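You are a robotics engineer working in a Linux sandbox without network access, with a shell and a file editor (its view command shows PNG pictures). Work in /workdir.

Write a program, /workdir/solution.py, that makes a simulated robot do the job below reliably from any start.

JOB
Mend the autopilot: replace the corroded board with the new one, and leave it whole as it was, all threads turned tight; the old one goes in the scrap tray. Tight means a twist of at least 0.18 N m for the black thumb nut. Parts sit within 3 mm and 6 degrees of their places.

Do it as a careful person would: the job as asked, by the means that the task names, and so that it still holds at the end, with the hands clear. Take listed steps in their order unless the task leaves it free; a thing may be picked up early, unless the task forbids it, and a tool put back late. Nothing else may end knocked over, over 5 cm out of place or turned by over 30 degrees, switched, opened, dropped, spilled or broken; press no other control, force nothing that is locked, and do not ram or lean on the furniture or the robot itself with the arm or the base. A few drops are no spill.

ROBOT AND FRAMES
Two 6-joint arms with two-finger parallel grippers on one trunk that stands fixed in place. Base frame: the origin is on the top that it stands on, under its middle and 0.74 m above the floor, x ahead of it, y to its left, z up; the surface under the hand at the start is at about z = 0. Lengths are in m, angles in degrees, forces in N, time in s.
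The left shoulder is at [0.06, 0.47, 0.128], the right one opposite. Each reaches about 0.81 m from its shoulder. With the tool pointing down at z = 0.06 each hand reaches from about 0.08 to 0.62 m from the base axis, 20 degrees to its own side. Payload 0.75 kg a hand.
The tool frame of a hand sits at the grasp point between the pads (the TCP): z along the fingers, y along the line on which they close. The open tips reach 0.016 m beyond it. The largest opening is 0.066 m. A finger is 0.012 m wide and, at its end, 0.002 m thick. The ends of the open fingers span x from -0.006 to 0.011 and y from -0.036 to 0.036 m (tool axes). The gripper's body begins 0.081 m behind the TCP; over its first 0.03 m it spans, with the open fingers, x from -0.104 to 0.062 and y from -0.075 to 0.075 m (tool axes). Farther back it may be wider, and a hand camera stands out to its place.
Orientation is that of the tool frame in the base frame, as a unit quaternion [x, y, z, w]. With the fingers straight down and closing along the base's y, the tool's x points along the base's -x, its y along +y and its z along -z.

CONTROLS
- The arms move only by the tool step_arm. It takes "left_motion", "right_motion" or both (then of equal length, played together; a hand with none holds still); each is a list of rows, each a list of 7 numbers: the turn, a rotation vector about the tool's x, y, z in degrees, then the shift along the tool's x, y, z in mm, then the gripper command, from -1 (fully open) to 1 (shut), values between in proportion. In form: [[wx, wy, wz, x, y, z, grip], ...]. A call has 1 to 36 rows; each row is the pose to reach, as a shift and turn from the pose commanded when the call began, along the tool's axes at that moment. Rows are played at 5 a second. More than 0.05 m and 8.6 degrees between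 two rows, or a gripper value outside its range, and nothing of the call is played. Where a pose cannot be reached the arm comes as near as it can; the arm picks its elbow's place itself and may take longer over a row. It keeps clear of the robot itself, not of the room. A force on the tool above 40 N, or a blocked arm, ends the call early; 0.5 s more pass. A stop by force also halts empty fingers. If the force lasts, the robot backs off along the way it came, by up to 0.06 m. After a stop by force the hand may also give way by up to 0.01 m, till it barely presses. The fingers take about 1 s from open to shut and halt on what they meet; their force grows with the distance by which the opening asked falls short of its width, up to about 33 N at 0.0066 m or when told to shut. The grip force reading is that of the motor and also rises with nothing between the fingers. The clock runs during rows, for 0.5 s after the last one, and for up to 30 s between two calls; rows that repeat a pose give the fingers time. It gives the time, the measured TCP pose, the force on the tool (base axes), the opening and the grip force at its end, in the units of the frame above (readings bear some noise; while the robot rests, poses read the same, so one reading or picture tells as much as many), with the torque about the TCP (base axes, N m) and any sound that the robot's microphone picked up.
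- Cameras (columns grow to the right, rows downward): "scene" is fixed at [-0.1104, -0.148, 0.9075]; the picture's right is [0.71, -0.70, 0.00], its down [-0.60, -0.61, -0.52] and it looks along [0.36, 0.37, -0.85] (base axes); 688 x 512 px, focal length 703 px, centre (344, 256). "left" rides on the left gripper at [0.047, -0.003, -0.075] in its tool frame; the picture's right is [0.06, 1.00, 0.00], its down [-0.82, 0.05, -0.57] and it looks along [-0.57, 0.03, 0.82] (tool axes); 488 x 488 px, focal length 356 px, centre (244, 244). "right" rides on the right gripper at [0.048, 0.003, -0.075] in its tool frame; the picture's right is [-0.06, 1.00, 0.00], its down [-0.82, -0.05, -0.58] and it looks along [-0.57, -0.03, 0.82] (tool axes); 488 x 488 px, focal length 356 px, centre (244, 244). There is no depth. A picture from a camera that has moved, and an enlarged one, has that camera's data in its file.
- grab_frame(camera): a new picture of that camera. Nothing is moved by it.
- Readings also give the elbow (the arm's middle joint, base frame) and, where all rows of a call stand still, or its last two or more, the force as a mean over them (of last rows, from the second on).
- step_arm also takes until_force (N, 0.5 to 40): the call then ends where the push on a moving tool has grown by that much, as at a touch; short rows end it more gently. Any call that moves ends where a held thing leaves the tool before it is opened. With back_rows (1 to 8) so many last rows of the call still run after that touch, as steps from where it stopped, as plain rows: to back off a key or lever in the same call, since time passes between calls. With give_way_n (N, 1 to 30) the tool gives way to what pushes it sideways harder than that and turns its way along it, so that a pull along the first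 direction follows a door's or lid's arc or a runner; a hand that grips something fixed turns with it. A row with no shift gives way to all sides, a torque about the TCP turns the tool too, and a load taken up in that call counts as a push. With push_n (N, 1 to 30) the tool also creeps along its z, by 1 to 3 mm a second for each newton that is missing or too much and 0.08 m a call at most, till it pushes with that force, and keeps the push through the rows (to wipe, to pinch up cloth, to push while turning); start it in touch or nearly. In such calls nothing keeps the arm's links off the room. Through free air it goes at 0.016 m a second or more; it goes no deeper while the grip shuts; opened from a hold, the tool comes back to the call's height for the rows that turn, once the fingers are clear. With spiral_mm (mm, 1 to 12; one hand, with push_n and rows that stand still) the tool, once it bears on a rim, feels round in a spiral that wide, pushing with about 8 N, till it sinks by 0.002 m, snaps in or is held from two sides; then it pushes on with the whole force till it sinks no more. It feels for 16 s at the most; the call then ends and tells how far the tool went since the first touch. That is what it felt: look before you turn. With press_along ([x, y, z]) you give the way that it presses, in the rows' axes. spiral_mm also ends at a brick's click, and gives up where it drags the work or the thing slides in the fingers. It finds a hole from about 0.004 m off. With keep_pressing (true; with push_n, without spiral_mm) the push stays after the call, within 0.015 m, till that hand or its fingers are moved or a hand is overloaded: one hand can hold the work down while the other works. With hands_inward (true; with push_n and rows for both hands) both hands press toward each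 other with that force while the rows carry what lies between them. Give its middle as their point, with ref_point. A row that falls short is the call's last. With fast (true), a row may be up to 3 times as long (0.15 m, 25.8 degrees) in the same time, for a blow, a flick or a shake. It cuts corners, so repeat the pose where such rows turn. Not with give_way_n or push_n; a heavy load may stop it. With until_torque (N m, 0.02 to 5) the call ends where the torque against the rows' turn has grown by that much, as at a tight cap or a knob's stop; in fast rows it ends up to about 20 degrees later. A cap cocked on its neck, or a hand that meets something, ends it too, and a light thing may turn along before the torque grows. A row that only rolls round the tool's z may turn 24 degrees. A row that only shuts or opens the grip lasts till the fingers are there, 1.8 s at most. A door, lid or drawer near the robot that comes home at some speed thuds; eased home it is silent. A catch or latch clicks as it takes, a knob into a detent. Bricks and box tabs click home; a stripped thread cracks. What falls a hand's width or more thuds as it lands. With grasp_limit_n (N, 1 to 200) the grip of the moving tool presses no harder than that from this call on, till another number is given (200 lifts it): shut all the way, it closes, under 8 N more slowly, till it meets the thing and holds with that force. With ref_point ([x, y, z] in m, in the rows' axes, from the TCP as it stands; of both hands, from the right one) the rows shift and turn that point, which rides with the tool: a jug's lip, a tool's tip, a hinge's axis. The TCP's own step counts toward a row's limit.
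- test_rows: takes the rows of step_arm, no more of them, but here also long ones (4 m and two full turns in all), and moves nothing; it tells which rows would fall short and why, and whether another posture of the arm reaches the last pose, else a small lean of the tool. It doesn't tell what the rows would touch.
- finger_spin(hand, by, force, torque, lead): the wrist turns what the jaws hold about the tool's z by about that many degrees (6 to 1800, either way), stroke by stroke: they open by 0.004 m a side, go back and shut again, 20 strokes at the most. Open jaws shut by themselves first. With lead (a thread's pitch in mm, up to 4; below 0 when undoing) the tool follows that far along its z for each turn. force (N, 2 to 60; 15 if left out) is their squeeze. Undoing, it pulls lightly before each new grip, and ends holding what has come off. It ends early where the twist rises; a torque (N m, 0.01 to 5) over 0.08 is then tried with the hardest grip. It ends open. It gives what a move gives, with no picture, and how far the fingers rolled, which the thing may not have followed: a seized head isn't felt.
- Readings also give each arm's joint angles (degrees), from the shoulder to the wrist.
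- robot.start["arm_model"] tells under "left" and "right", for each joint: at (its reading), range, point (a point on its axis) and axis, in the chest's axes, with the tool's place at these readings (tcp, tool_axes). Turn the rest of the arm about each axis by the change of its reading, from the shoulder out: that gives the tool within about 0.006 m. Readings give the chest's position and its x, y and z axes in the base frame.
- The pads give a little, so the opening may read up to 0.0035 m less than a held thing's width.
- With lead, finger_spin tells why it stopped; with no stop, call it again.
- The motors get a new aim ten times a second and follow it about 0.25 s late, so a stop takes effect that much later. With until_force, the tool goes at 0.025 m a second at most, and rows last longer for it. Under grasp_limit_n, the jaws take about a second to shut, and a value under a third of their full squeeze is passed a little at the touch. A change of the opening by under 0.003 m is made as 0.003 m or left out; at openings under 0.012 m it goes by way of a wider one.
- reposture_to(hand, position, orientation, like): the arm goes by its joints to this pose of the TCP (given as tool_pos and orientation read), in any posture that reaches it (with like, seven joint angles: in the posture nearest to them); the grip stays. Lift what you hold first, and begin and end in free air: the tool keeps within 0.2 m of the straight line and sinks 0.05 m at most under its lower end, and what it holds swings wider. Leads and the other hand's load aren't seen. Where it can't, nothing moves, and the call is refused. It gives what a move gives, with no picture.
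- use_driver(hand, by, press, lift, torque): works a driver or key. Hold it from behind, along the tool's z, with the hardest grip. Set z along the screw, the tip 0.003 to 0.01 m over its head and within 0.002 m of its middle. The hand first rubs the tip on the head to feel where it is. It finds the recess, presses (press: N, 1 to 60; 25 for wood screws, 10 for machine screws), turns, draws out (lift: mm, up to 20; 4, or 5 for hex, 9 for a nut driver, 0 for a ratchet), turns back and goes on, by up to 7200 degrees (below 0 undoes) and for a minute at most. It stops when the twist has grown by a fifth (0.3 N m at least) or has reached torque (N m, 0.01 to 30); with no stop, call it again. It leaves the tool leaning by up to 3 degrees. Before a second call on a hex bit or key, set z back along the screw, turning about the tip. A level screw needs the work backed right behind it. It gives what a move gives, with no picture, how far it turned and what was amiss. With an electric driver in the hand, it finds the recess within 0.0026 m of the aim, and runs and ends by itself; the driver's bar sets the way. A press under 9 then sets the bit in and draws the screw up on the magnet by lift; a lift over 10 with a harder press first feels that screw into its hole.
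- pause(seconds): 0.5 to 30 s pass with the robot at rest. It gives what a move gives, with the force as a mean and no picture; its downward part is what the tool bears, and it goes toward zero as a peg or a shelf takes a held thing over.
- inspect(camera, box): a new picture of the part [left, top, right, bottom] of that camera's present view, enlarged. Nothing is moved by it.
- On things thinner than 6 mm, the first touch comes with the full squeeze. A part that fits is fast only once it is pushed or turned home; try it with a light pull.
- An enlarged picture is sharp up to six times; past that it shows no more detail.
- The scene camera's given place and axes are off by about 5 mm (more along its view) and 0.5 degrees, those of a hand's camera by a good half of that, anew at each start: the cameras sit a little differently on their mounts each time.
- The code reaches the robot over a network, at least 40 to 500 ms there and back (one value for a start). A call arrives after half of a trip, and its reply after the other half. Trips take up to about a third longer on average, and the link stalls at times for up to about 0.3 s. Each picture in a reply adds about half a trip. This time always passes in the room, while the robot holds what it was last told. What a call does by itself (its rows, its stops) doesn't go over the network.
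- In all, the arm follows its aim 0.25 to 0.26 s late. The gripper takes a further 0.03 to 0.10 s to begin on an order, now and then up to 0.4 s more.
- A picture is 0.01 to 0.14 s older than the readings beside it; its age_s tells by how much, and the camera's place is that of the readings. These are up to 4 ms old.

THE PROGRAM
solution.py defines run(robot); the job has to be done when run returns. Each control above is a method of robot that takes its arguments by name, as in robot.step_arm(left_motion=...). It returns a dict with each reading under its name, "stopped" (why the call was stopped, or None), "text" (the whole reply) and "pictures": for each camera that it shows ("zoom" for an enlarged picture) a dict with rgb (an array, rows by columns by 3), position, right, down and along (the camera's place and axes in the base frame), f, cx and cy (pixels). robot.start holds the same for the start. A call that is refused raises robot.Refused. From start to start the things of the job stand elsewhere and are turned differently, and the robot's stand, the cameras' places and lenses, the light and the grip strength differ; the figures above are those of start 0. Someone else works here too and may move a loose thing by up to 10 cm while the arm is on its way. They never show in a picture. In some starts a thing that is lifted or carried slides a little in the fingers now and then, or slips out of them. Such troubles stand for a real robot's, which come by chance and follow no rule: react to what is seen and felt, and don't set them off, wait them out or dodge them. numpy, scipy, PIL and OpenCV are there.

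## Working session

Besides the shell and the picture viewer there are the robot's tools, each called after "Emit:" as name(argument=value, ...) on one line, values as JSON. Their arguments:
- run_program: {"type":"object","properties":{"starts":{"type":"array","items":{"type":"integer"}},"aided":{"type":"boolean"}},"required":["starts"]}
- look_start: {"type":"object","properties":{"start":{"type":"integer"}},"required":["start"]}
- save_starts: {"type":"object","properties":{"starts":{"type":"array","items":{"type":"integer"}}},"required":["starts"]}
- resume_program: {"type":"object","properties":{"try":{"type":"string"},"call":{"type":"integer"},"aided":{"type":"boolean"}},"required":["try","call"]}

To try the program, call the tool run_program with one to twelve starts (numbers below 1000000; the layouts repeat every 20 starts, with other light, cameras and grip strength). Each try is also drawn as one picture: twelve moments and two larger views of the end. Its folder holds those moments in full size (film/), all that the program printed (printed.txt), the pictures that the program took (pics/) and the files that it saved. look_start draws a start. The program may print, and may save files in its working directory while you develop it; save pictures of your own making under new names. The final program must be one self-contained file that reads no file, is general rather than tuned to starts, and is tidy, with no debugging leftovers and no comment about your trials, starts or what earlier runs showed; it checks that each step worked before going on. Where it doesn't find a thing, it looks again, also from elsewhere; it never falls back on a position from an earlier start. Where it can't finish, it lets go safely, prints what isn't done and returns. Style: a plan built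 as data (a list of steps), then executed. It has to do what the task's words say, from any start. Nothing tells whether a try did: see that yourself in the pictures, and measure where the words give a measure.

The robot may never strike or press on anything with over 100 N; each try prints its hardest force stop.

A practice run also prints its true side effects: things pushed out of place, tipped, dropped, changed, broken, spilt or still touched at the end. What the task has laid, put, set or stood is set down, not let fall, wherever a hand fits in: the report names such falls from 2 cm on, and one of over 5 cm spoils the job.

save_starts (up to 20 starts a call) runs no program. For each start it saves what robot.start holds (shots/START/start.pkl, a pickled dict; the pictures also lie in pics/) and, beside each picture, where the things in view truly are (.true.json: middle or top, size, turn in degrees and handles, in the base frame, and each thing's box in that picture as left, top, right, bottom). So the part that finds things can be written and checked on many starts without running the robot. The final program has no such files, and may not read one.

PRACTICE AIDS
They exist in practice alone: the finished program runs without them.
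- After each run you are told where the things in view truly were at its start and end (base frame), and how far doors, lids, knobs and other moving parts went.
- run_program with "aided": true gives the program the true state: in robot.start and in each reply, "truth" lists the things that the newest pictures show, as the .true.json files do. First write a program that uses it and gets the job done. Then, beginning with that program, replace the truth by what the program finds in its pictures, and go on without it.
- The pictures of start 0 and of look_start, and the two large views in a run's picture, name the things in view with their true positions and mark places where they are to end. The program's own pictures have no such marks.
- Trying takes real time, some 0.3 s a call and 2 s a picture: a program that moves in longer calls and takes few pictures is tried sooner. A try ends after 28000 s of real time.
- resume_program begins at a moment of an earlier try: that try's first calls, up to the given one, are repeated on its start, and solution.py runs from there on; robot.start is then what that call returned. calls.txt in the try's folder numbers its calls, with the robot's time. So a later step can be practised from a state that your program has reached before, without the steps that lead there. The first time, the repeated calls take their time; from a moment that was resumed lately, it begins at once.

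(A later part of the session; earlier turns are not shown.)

```bash
cd /workdir && cat src/g_bench.py; cat src/d_models.py
```

```text
# ---------------------------------------------------------------- the things on the bench

SHOVE = 180.0


class Grasps:
    """Ways to hold a thing: tool poses in its frame and their costs, its widths, and the opening to come with."""

    def __init__(self, width, opening, tips, yaws, leans, along=(0,), best=0.0, middle=3.7):
        yaw, lean, along = grid(yaws, leans, along).T
        axes = turn(z=yaw) @ DOWN @ turn(y=lean)
        lowest = apply(axes, [(-1.25, 0, 16), (8.7, 0, 16)])[..., 2].min(axis=-1)
        pad = apply(axes, (middle, 0, 10))
        self.poses = shift(-pad[:, 0], along - pad[:, 1], tips - lowest) @ axes
        self.costs = 0.6 * ((lean - best) / 40) ** 2 + np.abs(along) / 10
        self.widths, self.opening = [width], opening

    def add(self, other, frames):
        """Adds other grasps, once in each of the frames."""
        self.poses = np.concatenate([self.poses, *(T @ other.poses for T in frames)])
        self.costs = np.concatenate([self.costs, *[other.costs] * len(frames)])
        self.widths += other.widths


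class Thing:
    """Something on the bench: it lies by itself, is on another thing, or is in a hand.

    period is the turn after which it looks the same. seat is its place in the autopilot, and
    hovers are the heights over the seat at which the hand pauses to look; the first is clear of it.
    rests are the ways in which it may stand on the table between two grasps.
    fast tells whether it is screwed on, dropped whether it has ever slipped out of the fingers.
    """

    def __init__(self, name, shape, period=360, grasps=None, seat=None, hovers=(), mass=0.0, needed=True):
        self.name, self.shape, self.period, self.grasps = name, shape, period, grasps
        self.seat, self.hovers, self.mass, self.needed = seat, hovers, mass, needed
        self.fast, self.dropped = self.threaded, False
        self.rests = self.stances = turn(z=[-120, 0, 120] if self.threaded else [-45, 0, 45, 90])
        self.put(None)

    def put(self, local, on=None, spread=3.0):
        """Notes its pose, in the frame of what it is on, and by how many mm that may be off."""
        self.local, self.on, self.spread = local, on, spread
        self.lost = self.slipped = False

    def lose(self, T, slipped=False):
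        """Notes that it has to be looked for, starting from T."""
        slipped = slipped or self.tumbled
        self.put(flatten(T), spread=15.0)
        self.lost, self.slipped, self.dropped = True, slipped, self.dropped or slipped

    def backed_off(self, tool, distance):
        """The tool drawn back from it: upward, or along the fingers if it has tumbled."""
        return tool @ shift(z=-distance) if self.tumbled else shift(z=distance) @ tool

    @property
    def tumbled(self):
        return self.on is None and self.local is not None and not near(self.local, flatten(self.local), 1, 1)

    @property
    def threaded(self):
        return self.period < 90

    @property
    def root(self):
        return self.on or self

    @property
    def pose(self):
        if self.on is None:
            return self.local
        return None if self.on.pose is None else self.on.pose @ self.local


def make_things():
    leans = np.arange(-40, 41, 10)
    cover = Grasps(13.5, 40, 92, (90, 270), leans)
    walls = shift([0, 0, 45.5, -45.5], [92.5, -92.5, 0, 0]) @ turn(z=[0, 0, 90, 90]) @ DOWN
    cover.add(Grasps(3, 40, -18, (0, 180), (-45, -22, 0, 22, 45)), walls)
    bar = Grasps(16, 28, 2.5, (90, 270), leans, along=(0, -55, 55, -75, 75))
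    nut = Grasps(26.5, 42, 3.5, range(0, 360, 30), (0, -20, 20, -40, 40), middle=0)
    nut.add(Grasps(26.5, 42, 3.5, (0, 180), (-50, 0, 40), middle=0), [np.eye(4), ON_HEAD @ shift(z=-2)])
    board = Grasps(12, 36, 51, (0, 180), np.arange(-60, 61, 7.5), best=-12)
    things = [Thing("autopilot", autopilot_shape()), Thing("leaflet", leaflet_shape(), needed=False),
              Thing("tray", tray_shape(), 90), Thing("stand", stand_shape(), 180),
              Thing("cover", cover_shape(), 180, cover, shift(z=16), (112,), 0.27),
              Thing("bar", bar_shape(), 180, bar, shift(z=86.7), (55, 31))]
    for name, y in zip(("left nut", "right nut"), STUDS):
        things.append(Thing(name, nut_shape(), 10, nut, shift(0, y, 104), (42, 21)))
        things[-1].rests = np.concatenate([things[-1].stances, turn(z=np.arange(0, 180, 30)) @ ON_HEAD])
    for name, y in zip(("new board", "old board", "second board", "third board"), (SLOTS[0], *SLOTS)):
        things.append(Thing(name, board_shape(), 180, board, shift(0, y, 20), (80, 22)))
    things = {thing.name: thing for thing in things}
    on_end = turn(z=np.arange(0, 360, 45))[:, None] @ shift(z=94) @ turn(x=[90, -90]) @ shift(z=-44)
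    things["cover"].rests = np.concatenate([things["cover"].stances, *on_end])
    return things


class Bench:
    """What is known of where the things are, and how pictures keep that up to date."""

    def __init__(self):
        self.things = make_things()
        self.autopilot = self["autopilot"]
        for thing in self.things.values():
            if thing.seat is not None:
                thing.put(thing.seat, self.autopilot)
        self["new board"].put(ON_STAND, self["stand"])

    def __getitem__(self, name):
        return self.things[name]

    def placed(self):
        return [thing for thing in self.things.values() if thing.pose is not None]

    def loose(self):
        return [thing for thing in self.placed() if thing.on is None and thing is not self.autopilot]

    def whole(self, root):
        """The shape of a thing with all that is on it."""
        shape = Shape().join(root.shape, np.eye(4))
        shape.probes = root.shape.probes
        for other in self.things.values():
            if other.on is root:
                shape.join(other.shape, other.local)
        return shape

    def scene(self, root):
        """The other things, which may hide it."""
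        return [(thing.shape, thing.pose) for thing in self.placed() if thing.root is not root and not thing.lost]

    def boxes(self, without=None):
        return TABLE_AND_ROBOT + [(thing.pose @ middle, half) for thing in self.placed() if thing is not without
                                  for middle, half in thing.shape.boxes]

    def take_bearings(self, view, arm):
        """Corrects the arm's true pose by the autopilot, if enough of that is in view."""
        T, shape, scene = self.autopilot.pose, self.whole(self.autopilot), self.scene(self.autopilot)
        if view.contour(shape, T, scene)[2].sum() < 50:
            return False
        fit = locate(view, shape, T, arm.blur(T), scene)
        if fit.support < 0.45 or fit.count < 50:
            return False
        arm.correct(view, fit, T, np.zeros((6, 6)))
        return True

    def _fit_part(self, view, thing, T, spread):
        scene = [(other.shape, other.pose) for other in self.placed() if other is not thing and not other.lost]
        return locate(view, thing.shape, T, doubt(spread, 3.0), scene)

    def check_seat(self, view, thing):
        """Sees that a part sits in its place in the autopilot."""
        fit = self._fit_part(view, thing, thing.pose, 3.0)
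        if fit.quality < 0.3:
            raise Mishap(f"the {thing.name} isn't seen in its place")
        if fit.quality > 0.5 and not near(fit.pose, thing.pose, 6, 6):
            thing.put(inv(self.autopilot.pose) @ fit.pose, self.autopilot)
            raise Mishap(f"the {thing.name} doesn't sit right")

    def fallen_back(self, view, thing):
        """Looks in and round its seat, or on its stand, for a part that has slipped out of the fingers."""
        homes = [(thing.seat, self.autopilot)]
        if thing is self["new board"]:
            homes.append((ON_STAND, self["stand"]))
        colour, probes = next(iter(thing.shape.probes.items()))
        for local, on in homes:
            for height, spread in ((4, (3, 3, 6)), (22, (3, 3, 6)), (4, (12, 16, 3))):
                T = shift(z=height) @ on.pose @ local
                if view.sees(apply(T, thing.shape.frame)).mean() > 0.7:
                    fit = self._fit_part(view, thing, T, spread)
                    coloured = np.mean(view.evidence(colour, apply(fit.pose, probes)) > 0)
                    if fit.quality > 0.55 and fit.count > 20 and coloured > 0.3 and near(fit.pose, T, 80, 15):
                        thing.put(inv(on.pose) @ fit.pose, on)
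                        return True
        return False

    def find_fallen(self, view, cover, last, patches, rng):
        """Adds a view to those of the fallen cover. It counts as found once they show which way up it is."""
        view.mask([(TRUNK, np.eye(4)), *((thing.shape, thing.pose) for thing in self.loose() if thing is not cover)])
        patch = Patch(view, "blue", rng)
        if patch.area < 2500:
            return False
        patches.append(patch)
        views = [patch.view for patch in sorted(patches, key=lambda patch: -patch.area)[:4]]
        (middle, half), scene = cover.shape.boxes[0], [(TRUNK, np.eye(4)), *self.scene(cover)]
        T = anneal(patches, half, rng) @ inv(middle)
        cover.lose(T @ middle, slipped=True)
        for reaches in ((12, 7, 4, 2.5), (7, 4, 2.5)):
            starts = T @ middle @ turn(y=[0, 90, 180, 270]) @ inv(middle)
            fits = [[refine(view, cover.shape, start, start, doubt(6, 6, start[:3, :3] @ middle[:3, 3]), scene, reaches)
                     for view in views] for start in starts]
            surplus = np.array([sum(fit.surplus for fit in row) for row in fits])
            fit = max(fits[surplus.argmax()], key=lambda fit: fit.surplus)
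            T = fit.pose
        second, best = np.sort(surplus)[-2:]
        if len(views) < 2 or fit.quality < 0.65 or best < max(second + 40, 150):
            return False
        T = min(T @ turn(z=[0, 180]), key=lambda T: norm(gap(last, T)[3:]))
        cover.put(flatten(T) if near(T, flatten(T), 8, 5) else T, spread=4.0)
        return True

    def _candidates(self, view, thing, reach):
        """Upright poses that the colours in view suggest, within reach of where the thing last was."""
        places = grid(np.arange(-40, 760, 7), np.arange(-580, 581, 7), [0])
        if thing.pose is not None:
            places = places[norm(places[:, :2] - thing.pose[:2, 3], axis=1) < reach]
        yaws = np.arange(-50, 51, 5.0) if thing.period == 360 else np.arange(0, thing.period, 10.0)
        found = scan(view, thing.shape, turn(z=yaws), places[view.sees(places, border=-80)])
        others = [other.pose for other in self.placed() if other.root is not thing and not other.lost]
        return [T for T in found if not any(near(T, other, 22) for other in others)]

    def find(self, view, arm, thing, reach=SHOVE):
        """Looks for a thing that lies by itself. Both its edges and its colours have to bear it out."""
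        shape, scene, best, merit = self.whole(thing), self.scene(thing), None, 0.63 if thing.slipped else 0.55
        view.mask(scene)
        starts = [] if thing.tumbled else [(T, 6.0, 0.0) for T in self._candidates(view, thing, reach)]
        if thing.pose is not None:
            elsewhere = [start for start in starts if not near(start[0], thing.pose, thing.spread + 3, 8)]
            starts = [(thing.pose, thing.spread, 0.05), *elsewhere]
        for T, spread, bonus in starts:
            blur = arm.blur(T) if arm else doubt(5, 0.4, view.pose[:3, 3] - T[:3, 3])
            own = doubt(spread, 3.0) if thing.tumbled else sliding(spread, min(spread, 4))
            fit = locate(view, shape, T, own + blur, scene)
            agreement = view.agreement(shape, fit.pose)
            worth = fit.quality + 0.2 * agreement + bonus
            if fit.count > 10 and (agreement > 0.2 or fit.quality > 0.7) and worth > merit:
                best, merit = fit, worth
                if bonus and fit.quality > 0.65:
                    break
        if best:
            self._accept(view, arm, thing, best)
        return bool(best)

    def _accept(self, view, arm, thing, fit):
        if thing.tumbled:
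            return thing.put(fit.pose)
        if arm and fit.quality > 0.5:
            arm.correct(view, fit, flatten(fit.pose), sliding(50, 30))
        way = fit.pose[:3, 3] - view.pose[:3, 3]
        T = flatten(pose(-way * fit.pose[2, 3] / min(way[2], -100)) @ fit.pose)
        turns = np.round(yaw_of((np.eye(4) if thing.pose is None else thing.pose) @ inv(T)) / thing.period)
        thing.put(nudge(T, np.r_[0, 0, 0, 0, 0, turns * thing.period]), spread=2.0 if arm else 10.0)

    def refresh(self, view):
        """Follows up the things that the scene camera no longer shows in their places."""
        for thing in self.loose():
            view.mask(self.scene(thing))
            if view.agreement(thing.shape, thing.pose) < -0.2:
                before, spread = thing.pose, thing.spread
                if self.find(view, None, thing) and near(before, thing.pose, 20, 15):
                    thing.put(before, spread=spread)


# ---------------------------------------------------------------- the things' shapes

STUDS = (76, -76)
SLOTS = (0, 42, -42)
TRAY_FLOOR = 4.0
ON_STAND = shift(z=5)
ON_HEAD = shift(z=16) @ turn(y=180)
ON_RIM = shift(z=13.3) @ turn(y=90) @ shift(z=-10)


def fingers_shape(opening, margin=0.0):
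    """Both fingers in the tool frame; with a margin, all that the gripper may hide."""
    shape = Shape()
    for side in (-1, 1):
        def section(z, x0, x1, y0, y1):
            outline = rounded(x1 - x0 + 2 * margin, y1 - y0 + 2 * margin, 0)
            return ring(outline, z, ((x0 + x1) / 2, side * (opening + y0 + y1) / 2))
        root, tip = section(-58.3, -28.0, 23.55, 7.41, 33.98), section(15.5 + margin, -1.25, 8.69, -0.07, 1.7)
        shape.solid([root, tip], crease=0)
    return shape


def autopilot_shape():
    """The fixed part; its probes are those of the closed autopilot."""
    shape = Shape().block(79.3, 235.4, 0, 4.2, 6, crease=0, outline=0.5)
    shape.block(100, 194.4, 0, 16, 10.6, 0.8, outline=0.5).block(10, 107.4, 0, 14.7, at=(-55, 0), crease=0.5)
    shape.block(86, 180, 16, 35.8, 6.2, 3, outline=0.5).mark(ring(rounded(77.5, 171.5, 2.5), 35.8))
    for at in grid([-27, 27], [-108, 108]):
        shape.mark(ring(circle(3.9, 12), 4.6, at), weight=0.5)
    for y in STUDS:
        shape.rod(6.1, 35.8, 86.7, at=(0, y), outline=0.5).rod(3, 86.7, 113, 1, at=(0, y))
    shape.probe("blue", cover_shape().probes["blue"] + (0, 0, 16))
    return shape.probe("green", grid([-56], range(-48, 49, 12), [7]))


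def cover_shape():
    shape = Shape().block(94, 188, 0, 88, 10, 2).block(12.7, 70, 88, 108, 1.7, 0.5, outline=0.5)
    label = [(47.4, -65.2, 23.8), (47.4, 65.2, 23.8), (47.4, 65.2, 68.3), (47.4, -65.2, 68.3)]
    for side in (-1, 1):
        shape.mark(np.multiply(label, (side, 1, 1)), (side, 0, 0), 1.5)
    for y in STUDS:
        shape.mark(ring(circle(4, 12), 88, (0, y)))
    top, corners = grid([-39, 0, 39], [-84, -42, 0, 42, 84], [82]), grid([-39, 39], [-84, 84], [8, 45])
    return shape.probe("blue", np.r_[top, corners])


def bar_shape():
    shape = Shape().block(16.15, 170, 0, 12, 2.9, 0.6)
    for y in STUDS:
        shape.mark(ring(circle(5.3, 12), 12, (0, y)))
    shape.probe("cream", grid([0], np.linspace(-66, 66, 13), [6]))
    return shape.probe("grey", np.r_[grid([-26, 26], [-70, 0, 70], [6]), grid([0], [-104, 104], [6])])


def nut_shape():
    shape = Shape().rod(7.5, 0, 3.5, outline=0.5).rod(13.3, 3.5, 16, crease=0.5)
    shape.mark(ring(circle(3.3), 16)).mark(ring(circle(3.9), 0), -UP)
    return shape.probe("black", ring(circle(8, 8), 10)).probe("grey", ring(circle(26, 10), 10))


def board_shape():
    """The plug points down; the lettering on the handle reads toward +x."""
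    shape = Shape().block(64, 12, 54.7, 66, 0.8, 0.6).block(64, 1.65, 12.1, 54.7, crease=0, outline=0.5)
    plug = [(28.2, 4.1), (-28.2, 4.1), (-24.05, -4.1), (24.05, -4.1)]
    shape.solid([ring(plug, 0), ring(plug, 12.1)], crease=0, outline=0.3)
    return shape.probe("green", np.r_[grid([-28, -24, 24, 28], [0], [57, 62]), grid([-27, 27], [0], [20, 35, 48])])


def stand_shape():
    shape = Shape().block(90.7, 64.6, 0, 14.5, 4.3, 0.7)
    return shape.probe("pink", grid([-38, -19, 0, 19, 38], [-26, -14, 14, 26], [10]))


def tray_shape():
    shape = Shape().solid([ring(rounded(size, size, size / 2 - 48), z) for size, z in ((118, 0), (126, 5), (130, 35))])
    return shape.probe("red", np.r_[grid(*[[-55, -25, 25, 55]] * 2, [28]), grid([-48, 48], [-48, 48], [6])])


def leaflet_shape():
    """A printed sheet that leans back on its foot; the probes lie on its figures and on blank paper."""
    sheet = Shape().block(420, 305, -2, 0, at=(0, 152.5), crease=1.0)
    for u, v in grid([-151.5, -50.5, 50.5, 151.5], [74, 206]):
        sheet.mark(ring(rounded(101, 132, 0), 0, (u, v)), weight=0.3)
    lean = shift(x=-96.5) @ turn(y=30) @ turn(z=-90) @ turn(x=90)
    ink = [(-170, 205), (-140, 195), (-62, 214), (-38, 202), (54, 213), (-175, 88), (-150, 85), (-125, 62),
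           (-15, 126), (25, 95), (50, 85), (76, 64), (122, 76), (150, 66), (180, 56)]
    blank = np.r_[grid([10, 70, 130, 190], [290]), grid([-185, -85, 15, 115], [155]), grid([20, 80, 120, 185], [22]),
                  [(-125, 250), (-150, 255), (45, 250), (75, 125), (125, 105), (180, 105), (-60, 122), (185, 232)]]
    shape = Shape().join(sheet, lean).block(193, 420, 0, 2, crease=0, outline=0)
    return shape.probe("ink", apply(lean, ring(ink, 0))).probe("cream", apply(lean, ring(blank, 0)))


TRUNK = Shape().block(90, 90, 0, 90).join(Shape().block(50, 50, 0, 600), shift(z=70) @ turn(y=-19))
ARM_BASES = Shape().block(290, 200, 0, 100, at=(15, 470)).block(290, 200, 0, 100, at=(15, -470))
TABLE_AND_ROBOT = [box((-900, -900, -200), (900, 900, 0)), *TRUNK.boxes, *ARM_BASES.boxes]
```

```bash
cd /workdir && cat dev/trace.py; head -70 runs/048_start21/trace.txt | cut -c1-200
```

```text
import pickle, time, glob
LOG=[];OFFSET=[0]
np.set_printoptions(precision=1,suppress=True,linewidth=200)
class Rec:
    def __init__(s,robot):
        s.r=robot; s.start=robot.start; s.Refused=robot.Refused; s.last=s.seen=s.start; LOG.append(('start',{},s.start))
    def __getattr__(s,n):
        def f(**k):
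            t=time.time();r=getattr(s.r,n)(**k);r['wall']=time.time()-t
            LOG.append((n,k,r))
            if 'left_tool_pos' in r:
                s.last=r
                ex=[l[:110] for l in r['text'].split('\n') if l.startswith(('heard','stopped'))]
                if ex: say('    !',ex)
            if r.get('truth'): s.seen=r
            return r
        return f
import builtins
def say(*a):
    with open('trace.txt','a') as f: builtins.print(f'[{len(LOG)-1+OFFSET[0]}]',*a,file=f)
def print(*a):
    say('PRINT',*a);builtins.print(f'[{len(LOG)-1+OFFSET[0]}]',*a)
TN={'cover':'cover','bar':'bar','nut':'nut','stand':'stand','tray':'tray','leaflet':'leaflet','new board':'new','old board':'corroded','autopilot':'cover'}
OFF=[np.zeros(3)]
def tru(name,T):
    key=next((v for k,v in TN.items() if k in name),'?');r=next((r for n,k,r in LOG[::-1] if r.get('truth')),None)
    c=[(np.array(t['centre'])*1000+OFF[0],t) for t in (r['truth'] if r else []) if key in t['name'] and 'centre' in t]
    if not c: return ''
    p,t=min(c,key=lambda x:norm(x[0][:2]-T[:2,3]));h={'cover':54,'bar':6,'nut':8,'new':33,'corroded':33,'stand':7.5,'tray':17.5}.get(key,0)
    return f"err {apply(T,(0,0,h))-p} yaw {(yaw_of(T)-t['yaw']-90+90)%180-90:.0f} tilt {t['tilt']}"
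def patch(cls,name):
    def deco(f):
        old=getattr(cls,name);setattr(cls,name,lambda *a,**k:f(old,*a,**k))
    return deco
FITS=[];_locate=locate
def locate(*a,**k):
    f=_locate(*a,**k);FITS.append(f);return f
def fs(fits): return ' '.join(f'{f.support:.2f},{f.balance:.2f}/{f.count:.0f}' for f in fits)
@patch(Bench,'take_bearings')
def _(old,s,view,arm,*a,**k):
    p=arm.pose;n=len(FITS);ok=old(s,view,arm,*a,**k);say('  bearings',arm.hand,ok,fs(FITS[n:]),gap(p,arm.pose),'at',arm.pose[:3,3]);return ok
@patch(Bench,'find')
def _(old,s,view,arm,thing,*a,**k):
    p=thing.pose;n=len(FITS);ok=old(s,view,arm,thing,*a,**k);T=thing.pose
    if ok and thing.name=='autopilot':
        c=[t for t in LOG[0][2].get('truth',[]) if 'cover' in t['name'] and 'centre' in t]
        if c: OFF[0]=(T[:3,3]-np.array(c[0]['centre'])*1000)*(1,1,0)
    say('  find',thing.name,arm.hand if arm else 'scene',ok,fs(FITS[n:]),*([f'agr {view.agreement(thing.shape,T):.2f}',T[:3,3],round(yaw_of(T)),'moved',gap(p,T)[[0,1,5]] if p is not None else '',tru(thing.name,T)] if ok else []));return ok
@patch(Arm,'_measure_hold')
def _(old,s,view):
    h=s.hold;n=len(FITS);old(s,view);say('  hold',s.load.name,fs(FITS[n:]),gap(h,s.hold),tru(s.load.name,s.pose@s.hold))
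@patch(Arm,'lower')
def _(old,s,goal,*a,**k):
    m=gap(goal,s.pose);h=old(s,goal,*a,**k);say('  lower from',m,'to',gap(goal,s.pose),'push',s.robot.last[s.hand+'_ft_force'][2]);return h
@patch(Arm,'press')
def _(old,s,n,*a,**k):
    p=s.pose;r=old(s,n,*a,**k)
    if n: say('  press',n,s.robot.last[s.hand+'_ft_force'],gap(p,s.pose))
    return r
@patch(Arm,'roll_to')
def _(old,s,roll,*a,**k):
    r=old(s,roll,*a,**k)
    if s.grip==1: say(f'  roll {s.roll:.0f} twist {s.twist:.2f} op {s.opening:.1f}',s.pose[:3,3])
    return r
@patch(Job,'comes_off')
def _(old,s,arm):
    p=arm.pose;n=len(LOG);r=old(s,arm);q=LOG[n][2]
    say('  pull',r,'rise',np.array(q[arm.hand+'_tool_pos'])*1000-np.array(next(x[2] for x in LOG[n-1::-1] if 'left_tool_pos' in x[2])[arm.hand+'_tool_pos'])*1000,'force',q[arm.hand+'_ft_force']);return r
@patch(Job,'choose')
def _(old,s,thing,places):
    r=old(s,thing,places)
    if not r: say('  choose',thing.name,'NONE');return r
    arm,g=r;say('  choose',thing.name,arm.hand,'lean',round(np.degrees(np.arcsin(g[0,2]*g[1,1]-g[1,2]*g[0,1]))),'yaw',round(yaw_of(thing.pose@g@DOWN)),*([g[:3,3],(thing.pose@g)[:3,2]] if thing.tumbled else []));return arm,g
@patch(Job,'lift')
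def _(old,s,arm,thing,grasp,*a,**k):
    say('  lift',thing.name,'miss',gap(thing.pose@grasp,arm.pose),'op',round(arm.opening,1))
    COUNT[thing.name]=COUNT.get(thing.name,0)+1
    rng=np.random.default_rng(int(abs(arm.pose[0,3])*1000))
    if SLIP and rng.random()<SLIP and COUNT[thing.name]<4:
        g=Arm.glide
        def glide(self,goal,**k):
            Arm.glide=g;h=rng.uniform(8,22);say('FORCED slip',thing.name,round(h));g(self,shift(z=h)@self.pose,pace=9)
            self._read(self.robot.step_arm(**{self.hand+'_motion':[[0]*6+[1-2*(self.opening+6)/66]]}))
            self.grip=1-2*self.opening/66;g(self,shift(z=25)@self.pose);self.fingers_to(0)
        Arm.glide=glide
    return old(s,arm,thing,grasp,*a,**k)
COUNT={};SLIP=0
@patch(Bench,'fallen_back')
def _(old,s,view,thing):
    n=len(FITS);ok=old(s,view,thing);say('  fallen back',thing.name,ok,fs(FITS[n:]),*([thing.on.name,thing.local[:3,3],rotvec(thing.local),tru(thing.name,thing.pose)] if ok else []));return ok
@patch(Bench,'check_seat')
def _(old,s,view,thing):
    n=len(FITS);p=thing.pose
    try: return old(s,view,thing)
    finally: say('  seat',thing.name,fs(FITS[n:]),gap(p,FITS[-1].pose),tru(thing.name,p))
FORCE=set()
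@patch(Job,'take')
def _(old,s,thing,places):
    if thing.name in FORCE and places.on is s.autopilot and not s.holder(thing):
        FORCE.discard(thing.name);g=thing.grasps;keep=g.costs.copy();rng=np.random.default_rng(int(abs(thing.pose[0,3])*1000))
        if thing.threaded: g.costs=keep+np.where(np.abs(g.poses[:,2,2]+np.cos(np.radians(rng.choice([20,40]))))<0.01,0,50)
        if thing.name=='bar': g.costs=keep+np.where(np.abs(g.poses[:,1,3])>30,0,50)
        say('FORCED relay',thing.name)
        try: arm=old(s,thing,places if thing.name=='bar' else s.stopovers(thing,thing.rests,places))
        finally: g.costs=keep
        if thing.name=='new board': s.set_down(arm,s.stopovers(thing,thing.rests,places))
    return old(s,thing,places)
DROP={}
@patch(Arm,'travel')
def _(old,s,goal,boxes):
    if s.load and DROP.get(s.load.name):
        DROP[s.load.name]-=1
        if not DROP[s.load.name]:
            rng=np.random.default_rng(int(abs(s.pose[0,3])*1000)+SEED);k=int(rng.integers(*ROWS));step=Arm._step;name=s.load.name
            def drop(self,rows,**o):
                Arm._step=step;rows=np.array(rows,float)[:k+3];rows[k:,6]=1-2*30/66
                self._read(self.robot.step_arm(**{self.hand+'_motion':rows.tolist()}));self._forget();self.grip=rows[-1,6]
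                self.robot.pause(seconds=1.5);r=self.robot.grab_frame(camera='scene')
                say('FORCED drop',name,'row',k,'at',self.pose[:3,3],*[(t['name'],t.get('centre'),t.get('yaw'),t.get('tilt')) for t in r.get('truth',[]) if name in t['name']])
                self.fingers_to(0)
            Arm._step=drop
    return old(s,goal,boxes)
SEED=0;ROWS=(1,9)
JOB=[None]
@patch(Arm,'look')
def _(old,s):
    if SAVE: checkpoint(f'look{len(LOG)}',JOB[0])
    return old(s)
@patch(Job,'overview')
def _(old,s,**k):
    if SAVE: checkpoint(f'look{len(LOG)}',JOB[0])
    return old(s,**k)
def checkpoint(name,state):
    class P(pickle.Pickler):
        def persistent_id(s,o):
            if isinstance(o,Rec): return 'R'
            if isinstance(o,type) and globals().get(o.__name__) is o and o.__module__==__name__: return o.__name__
        def reducer_override(s,o):
            if not isinstance(o,(type,Rec)) and type(o).__module__==__name__ and hasattr(o,'__dict__') and globals().get(type(o).__name__) is type(o):
                return (object.__new__,(type(o),),{k:v for k,v in o.__dict__.items() if k not in('edge_maps','colours','tone','logs','maps','frame')})
            return NotImplemented
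    with open(f'ck_{name}.pkl','wb') as f: P(f).dump((len(LOG)-1+OFFSET[0],state,OFF[0]))
def restore(run,name,R):
    class U(pickle.Unpickler):
        def persistent_load(s,i): return R if i=='R' else globals()[i]
    OFFSET[0],state,OFF[0]=U(open(glob.glob(f'/workdir/runs/{run}*/ck_{name}.pkl')[0],'rb')).load()
    return state
RESUME=None;UNTIL=99;SAVE=True;ONLY=()
def run(robot):
    R=Rec(robot);t0=time.time()
    try:
        job=restore(*RESUME,R) if RESUME else Job(R)
        JOB[0]=job
        for number,(words,action,names) in enumerate(PLAN):
            if RESUME and number<RESUME[1] or number>UNTIL or ONLY and number not in ONLY: continue
            if SAVE: checkpoint(number,job)
            say('STEP',number,words,'t',R.last['time'],'wall',round(time.time()-t0))
            try: job.perform(action,names)
            except Stuck as trouble:
                job.give_up();print('STOPPED',trouble);return
        say('DONE',R.last['time'],'wall',round(time.time()-t0))
    finally:
        if SAVE: pickle.dump(LOG,open('log.pkl','wb'))
@patch(Bench,'find_fallen')
def _(old,s,view,cover,last,patches,rng):
    ok=old(s,view,cover,last,patches,rng);T=cover.pose
    say('  fallen',ok,[int(p.area) for p in patches],T[:3,3],'up',T[:3,2],tru('cover',T) if ok else '');return ok
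@patch(Job,'set_down')
def _(old,s,arm,places):
    say('  set down',arm.load.name,arm.hand,len(places.poses));return old(s,arm,places)
@patch(Job,'bring')
def _(old,s,arm,places):
    T=old(s,arm,places)
    if places.on is None: say('  brought to',T[:3,3],'up',T[:3,2],'tool z',arm.pose[:3,2],'q',arm.q)
    return T
ALT=None
@patch(Job,'__init__')
def _(old,s,robot):
    old(s,robot)
    if ALT: DROP.update(ALT[int(abs(robot.start['left_tool_pos'][0])*1e4)%len(ALT)])
FLIP=set()
@patch(Job,'take')
def _(old,s,thing,places):
    arm=s.holder(thing)
    if thing.name in FLIP and arm:
        FLIP.discard(thing.name);say('FORCED flip');s.turn_over(arm,thing);thing.dropped=True;say('FORCED flip done')
    return old(s,thing,places)
[0] STEP 0 find the things t 0.0 wall 22
[0]   find autopilot scene True 0.83,0.79/261 0.83,0.80/261 0.83,0.80/264 agr 0.96 [315.    2.9   0. ] 0 moved  err [  0.   0. -16.] yaw 0 tilt 0
[0]   find leaflet scene True 0.62,0.54/182 0.59,0.43/171 0.61,0.52/177 agr 0.85 [ 529.9 -119.8    0. ] 14 moved  err [   4.9   -0.7 -133. ] yaw 1 tilt 0
[0]   find tray scene True 0.84,0.79/78 0.44,0.41/42 0.34,0.31/30 agr 1.00 [138.1 238.6   0. ] 24 moved  err [ 0.2 -3.2 -0.5] yaw -0 tilt 0
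[0]   find stand scene True 0.44,0.41/33 0.64,0.49/48 0.30,0.26/24 agr 0.60 [ 247.9 -265.7    0. ] -9 moved  err [ 1.9  2.4 -0.5] yaw 2 tilt 0
[3]   find autopilot scene True 0.85,0.82/269 agr 0.48 [315.    3.1   0. ] 0 moved [0.  0.3 0.2] err [  0.   0. -16.] yaw 0 tilt 0
[3]   find leaflet scene True 0.59,0.46/171 0.55,0.36/158 0.58,0.46/168 agr 1.00 [ 530.  -119.9    0. ] 14 moved [ 0.1 -0.1  0.1] err [   5.   -1. -133.] yaw 1 tilt 0
[3]   find tray scene True 0.86,0.81/81 agr 1.00 [138.2 238.4   0. ] 24 moved [ 0.1 -0.2  0.1] err [ 0.3 -3.7 -0.5] yaw -0 tilt 0
[3]   find stand scene True 0.67,0.52/50 0.48,0.47/35 0.65,0.48/48 0.28,0.27/21 agr 0.60 [ 248.3 -265.9    0. ] -11 moved [ 0.5 -0.2 -1.8] err [ 2.3  2.  -0.5] yaw 0 tilt 0
[4]   bearings left True 0.82,0.78/203 [-2.3 -1.2  0.3 -3.   0.7  3.7] at [267.8 408.6 291.2]
[5]   bearings right True 0.82,0.78/202 [ 5.6  8.4  1.6  2.9 -1.9 -0.3] at [ 274.5 -401.9  292.1]
[5] STEP 1 undo the left nut t 25.7 wall 75
[6]   choose left nut left lean 0 yaw -90
[8]   bearings left True 0.76,0.74/352 [-3.3 -0.8  1.5 -0.3  0.2 -0.1] at [309.8  78.2 211.6]
[11]   bearings left True 0.70,0.66/381 [ 0.3 -0.5  0.2  0.   0.1 -0.1] at [315.   78.9 150.5]
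[16]   roll -160 twist -0.07 op 26.6 [314.8  80.3 124.1]
[20]   roll -160 twist -0.08 op 26.6 [315.   79.8 125.7]
[24]   roll -160 twist -0.06 op 26.2 [314.7  79.9 127.1]
[28]   roll -160 twist -0.08 op 26.9 [315.   79.6 128.1]
[32]   roll -160 twist -0.06 op 26.4 [315.   80.  128.7]
[36]   roll -159 twist -0.11 op 26.2 [314.6  79.5 129.6]
[38]   pull False rise [ 0.  -0.1  0.1] force [-1.1, 1.0, -17.3]
[42]   roll -160 twist -0.09 op 26.9 [314.6  79.8 130.7]
[43]   pull True rise [0.3 0.  6.7] force [-0.4, 0.3, -3.6]
[43]   lift left nut miss [ 0.1  0.6  1.2 -0.1 -0.2  0. ] op 26.9
[44] STEP 2 lay the left nut aside t 120.9 wall 185
[44] FORCED flip
[45]   set down left nut left 258
[48]   hold left nut 0.44,0.41/67 0.49,0.45/73 0.50,0.47/75 [ 0.4  0.  -3.6  0.   0.  -0. ] err [-3.9  3.1  4.3] yaw 77 tilt 1
[48]   bearings left False  [ 0.  0.  0. -0.  0. -0.] at [399.3 330.6  65.4]
[48]   brought to [400. 330.  16.] up [-0.  0. -1.] tool z [ 0. -0. -1.] q [  24.5    9.5  110.5   -3.1   59.8 -115.5]
[49]     ! ['stopped in row 12 (left hand): the force on the tool changed by as much as was asked; the commanded pose now l']
[49]   lower from [ 0.   1.3 48.3 -0.2 -0.1 -0.2] to [ 0.5 -0.3  4.3 -0.1  0.1 -0.2] push 0.9
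[54]   find left nut left True 0.56,0.54/55 agr 1.00 [399.1 329.   18.6] 122 moved [-0.9 -1.  -0.4] err [-3.9  2.   2.6] yaw -73 tilt 0
[54]   choose left nut left lean 40 yaw 120 [-6.4  0.   1.4] [ 0.3 -0.5 -0.8]
[57]   find left nut left True 0.56,0.52/49 agr 1.00 [400.1 328.3  18.9] 66 moved [ 0.9 -0.7 -0. ] err [-2.9  1.3  2.9] yaw 51 tilt 0
[60]   find left nut left True 0.52,0.50/65 agr 0.89 [399.7 329.9  20.3] 147 moved [-0.3  1.6  0.4] err [-3.   2.4  4.3] yaw -48 tilt 0
[63]   lift left nut miss [ 0.2 -0.2  0.8  0.2 -0.1  0. ] op 26.2
[64]   set down left nut left 298
[66]   hold left nut 0.41,0.27/56 0.55,0.48/76 0.55,0.49/76 [ 0.9 -0.1 -1.9 -0.   1.  -0.1] err [-6.2  0.6  1.5] yaw 14 tilt 93
[66]   bearings left False  [ 0.  0.  0.  0.  0. -0.] at [453.2 267.1  63.2]
[66]   brought to [451.3 265.   13.3] up [0.9 0.5 0. ] tool z [ 0.7  0.4 -0.6] q [ 49.3  20.7 110.9 -66.8  57.5 116.8]
[67]   lower from [-0.4  0.7 44.2 -0.1  0.6  0.7] to [ 0.1  0.2  1.8 -0.2 -0.5 -0.2] push 11.4
[72]   find left nut left True 0.58,0.56/58 agr 1.00 [453.4 265.5  13.6] 30 moved [2.  0.5 0.3] err [-5.7  1.4 -0.1] yaw 1 tilt 90
[72]   choose left nut left lean 50 yaw 30 [-7.7  0.  20.4] [-0.5 -0.3 -0.8]
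[75]   find left nut left True 0.67,0.63/44 agr 0.70 [453.8 263.7  11.1] 30 moved [ 0.4 -1.9  0.1] err [-5.3 -0.4 -2.5] yaw 1 tilt 90
[78]   find left nut left True 0.58,0.50/57 agr 0.56 [455.9 265.5  15.9] 30 moved [2.1 1.9 0.4] err [-3.2  1.5  2.4] yaw 1 tilt 90
[81]   lift left nut miss [-0.2 -0.3  0.3 -0.2 -0.2  0.2] op 26.2
[82]   set down left nut left 487
[85]   hold left nut 0.48,0.43/46 0.58,0.50/67 0.59,0.49/66 [ 0.4  0.   0.2 -0.1  0.   0.1] err [ 4.2 -1.4 -4.1] yaw 74 tilt 177
[85]   bearings left False  [ 0.  0.  0.  0.  0. -0.] at [ 104.2 -141.4   65.5]
[85]   brought to [ 100. -150.    0.] up [0. 0. 1.] tool z [-0.4 -0.7 -0.6] q [ 77.6  37.3  80.2  55.9  38.6 -87.1]
[87]   lower from [ 0.2  1.7 44.9  0.1 -0.2 -0.2] to [-0.7 -1.7 -3.6 -0.7  0.5  0.1] push 8.7
[92]   find left nut left False 0.00,0.00/0
[92] PRINT   the left nut isn't where it was
[97]   bearings right True 0.85,0.83/175 [-3.5  1.6 -1.2  0.   0.2  0.2] at [  91.1 -216.1  288.2]
[97]   find left nut right True 0.86,0.77/27 agr 1.00 [  94.9 -154.6    0. ] -120 moved [-5.1 -4.6  0.1] err [ 1.  -2.8  0. ] yaw 74 tilt 180
[97] STEP 14 screw the left nut on tight t 272.9 wall 688
[98]   choose left nut NONE
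[98]   choose left nut right lean 0 yaw 30
[100]   find left nut right True 0.75,0.70/49 agr 1.00 [  92.7 -154.4    0. ] -120 moved [-2.2  0.2  0.1] err [-1.3 -2.5  0. ] yaw 74 tilt 180
[103]   find left nut right True 0.62,0.58/57 0.62,0.58/57 0.40,0.30/18 agr 1.00 [  92.7 -153.6    0. ] -120 moved [-0.   0.8 -0.1] err [-1.3 -1.7  0. ] yaw 74 tilt 180
[105]   lift left nut miss [ 1.3 -0.4  0.3  0.  -0.   0.6] op 25.9
[106]   set down left nut right 175
[108]   hold left nut 0.59,0.54/64 0.66,0.64/70 0.66,0.63/70 [-0.2 -0.   0.6  0.1 -0.  -0. ] err [-1.  -1.5 -1. ] yaw 76 tilt 180
[108]   bearings right False  [ 0.  0.  0. -0. -0.  0.] at [159.3   1.   66.3]
[108]   brought to [160.   0.   0.] up [0. 0. 1.] tool z [ 0.  0. -1.] q [ 78.2  29.2  79.8  -2.5  73.6 -72. ]
[109]   lower from [-0.1  0.6 45.9  0.2 -0.2 -0.3] to [-0.5 -0.7 -0.9  0.3 -0.1  0.2] push 9.5
[114]   find left nut right True 0.63,0.55/50 0.28,0.18/15 0.20,0.20/10 agr 1.00 [159.9  -0.6   0. ] 0 moved [-0.1 -0.6  0.1] err [-1.1 -1.7  0. ] yaw 76 tilt 180
[114]   choose left nut left lean 0 yaw -90
```

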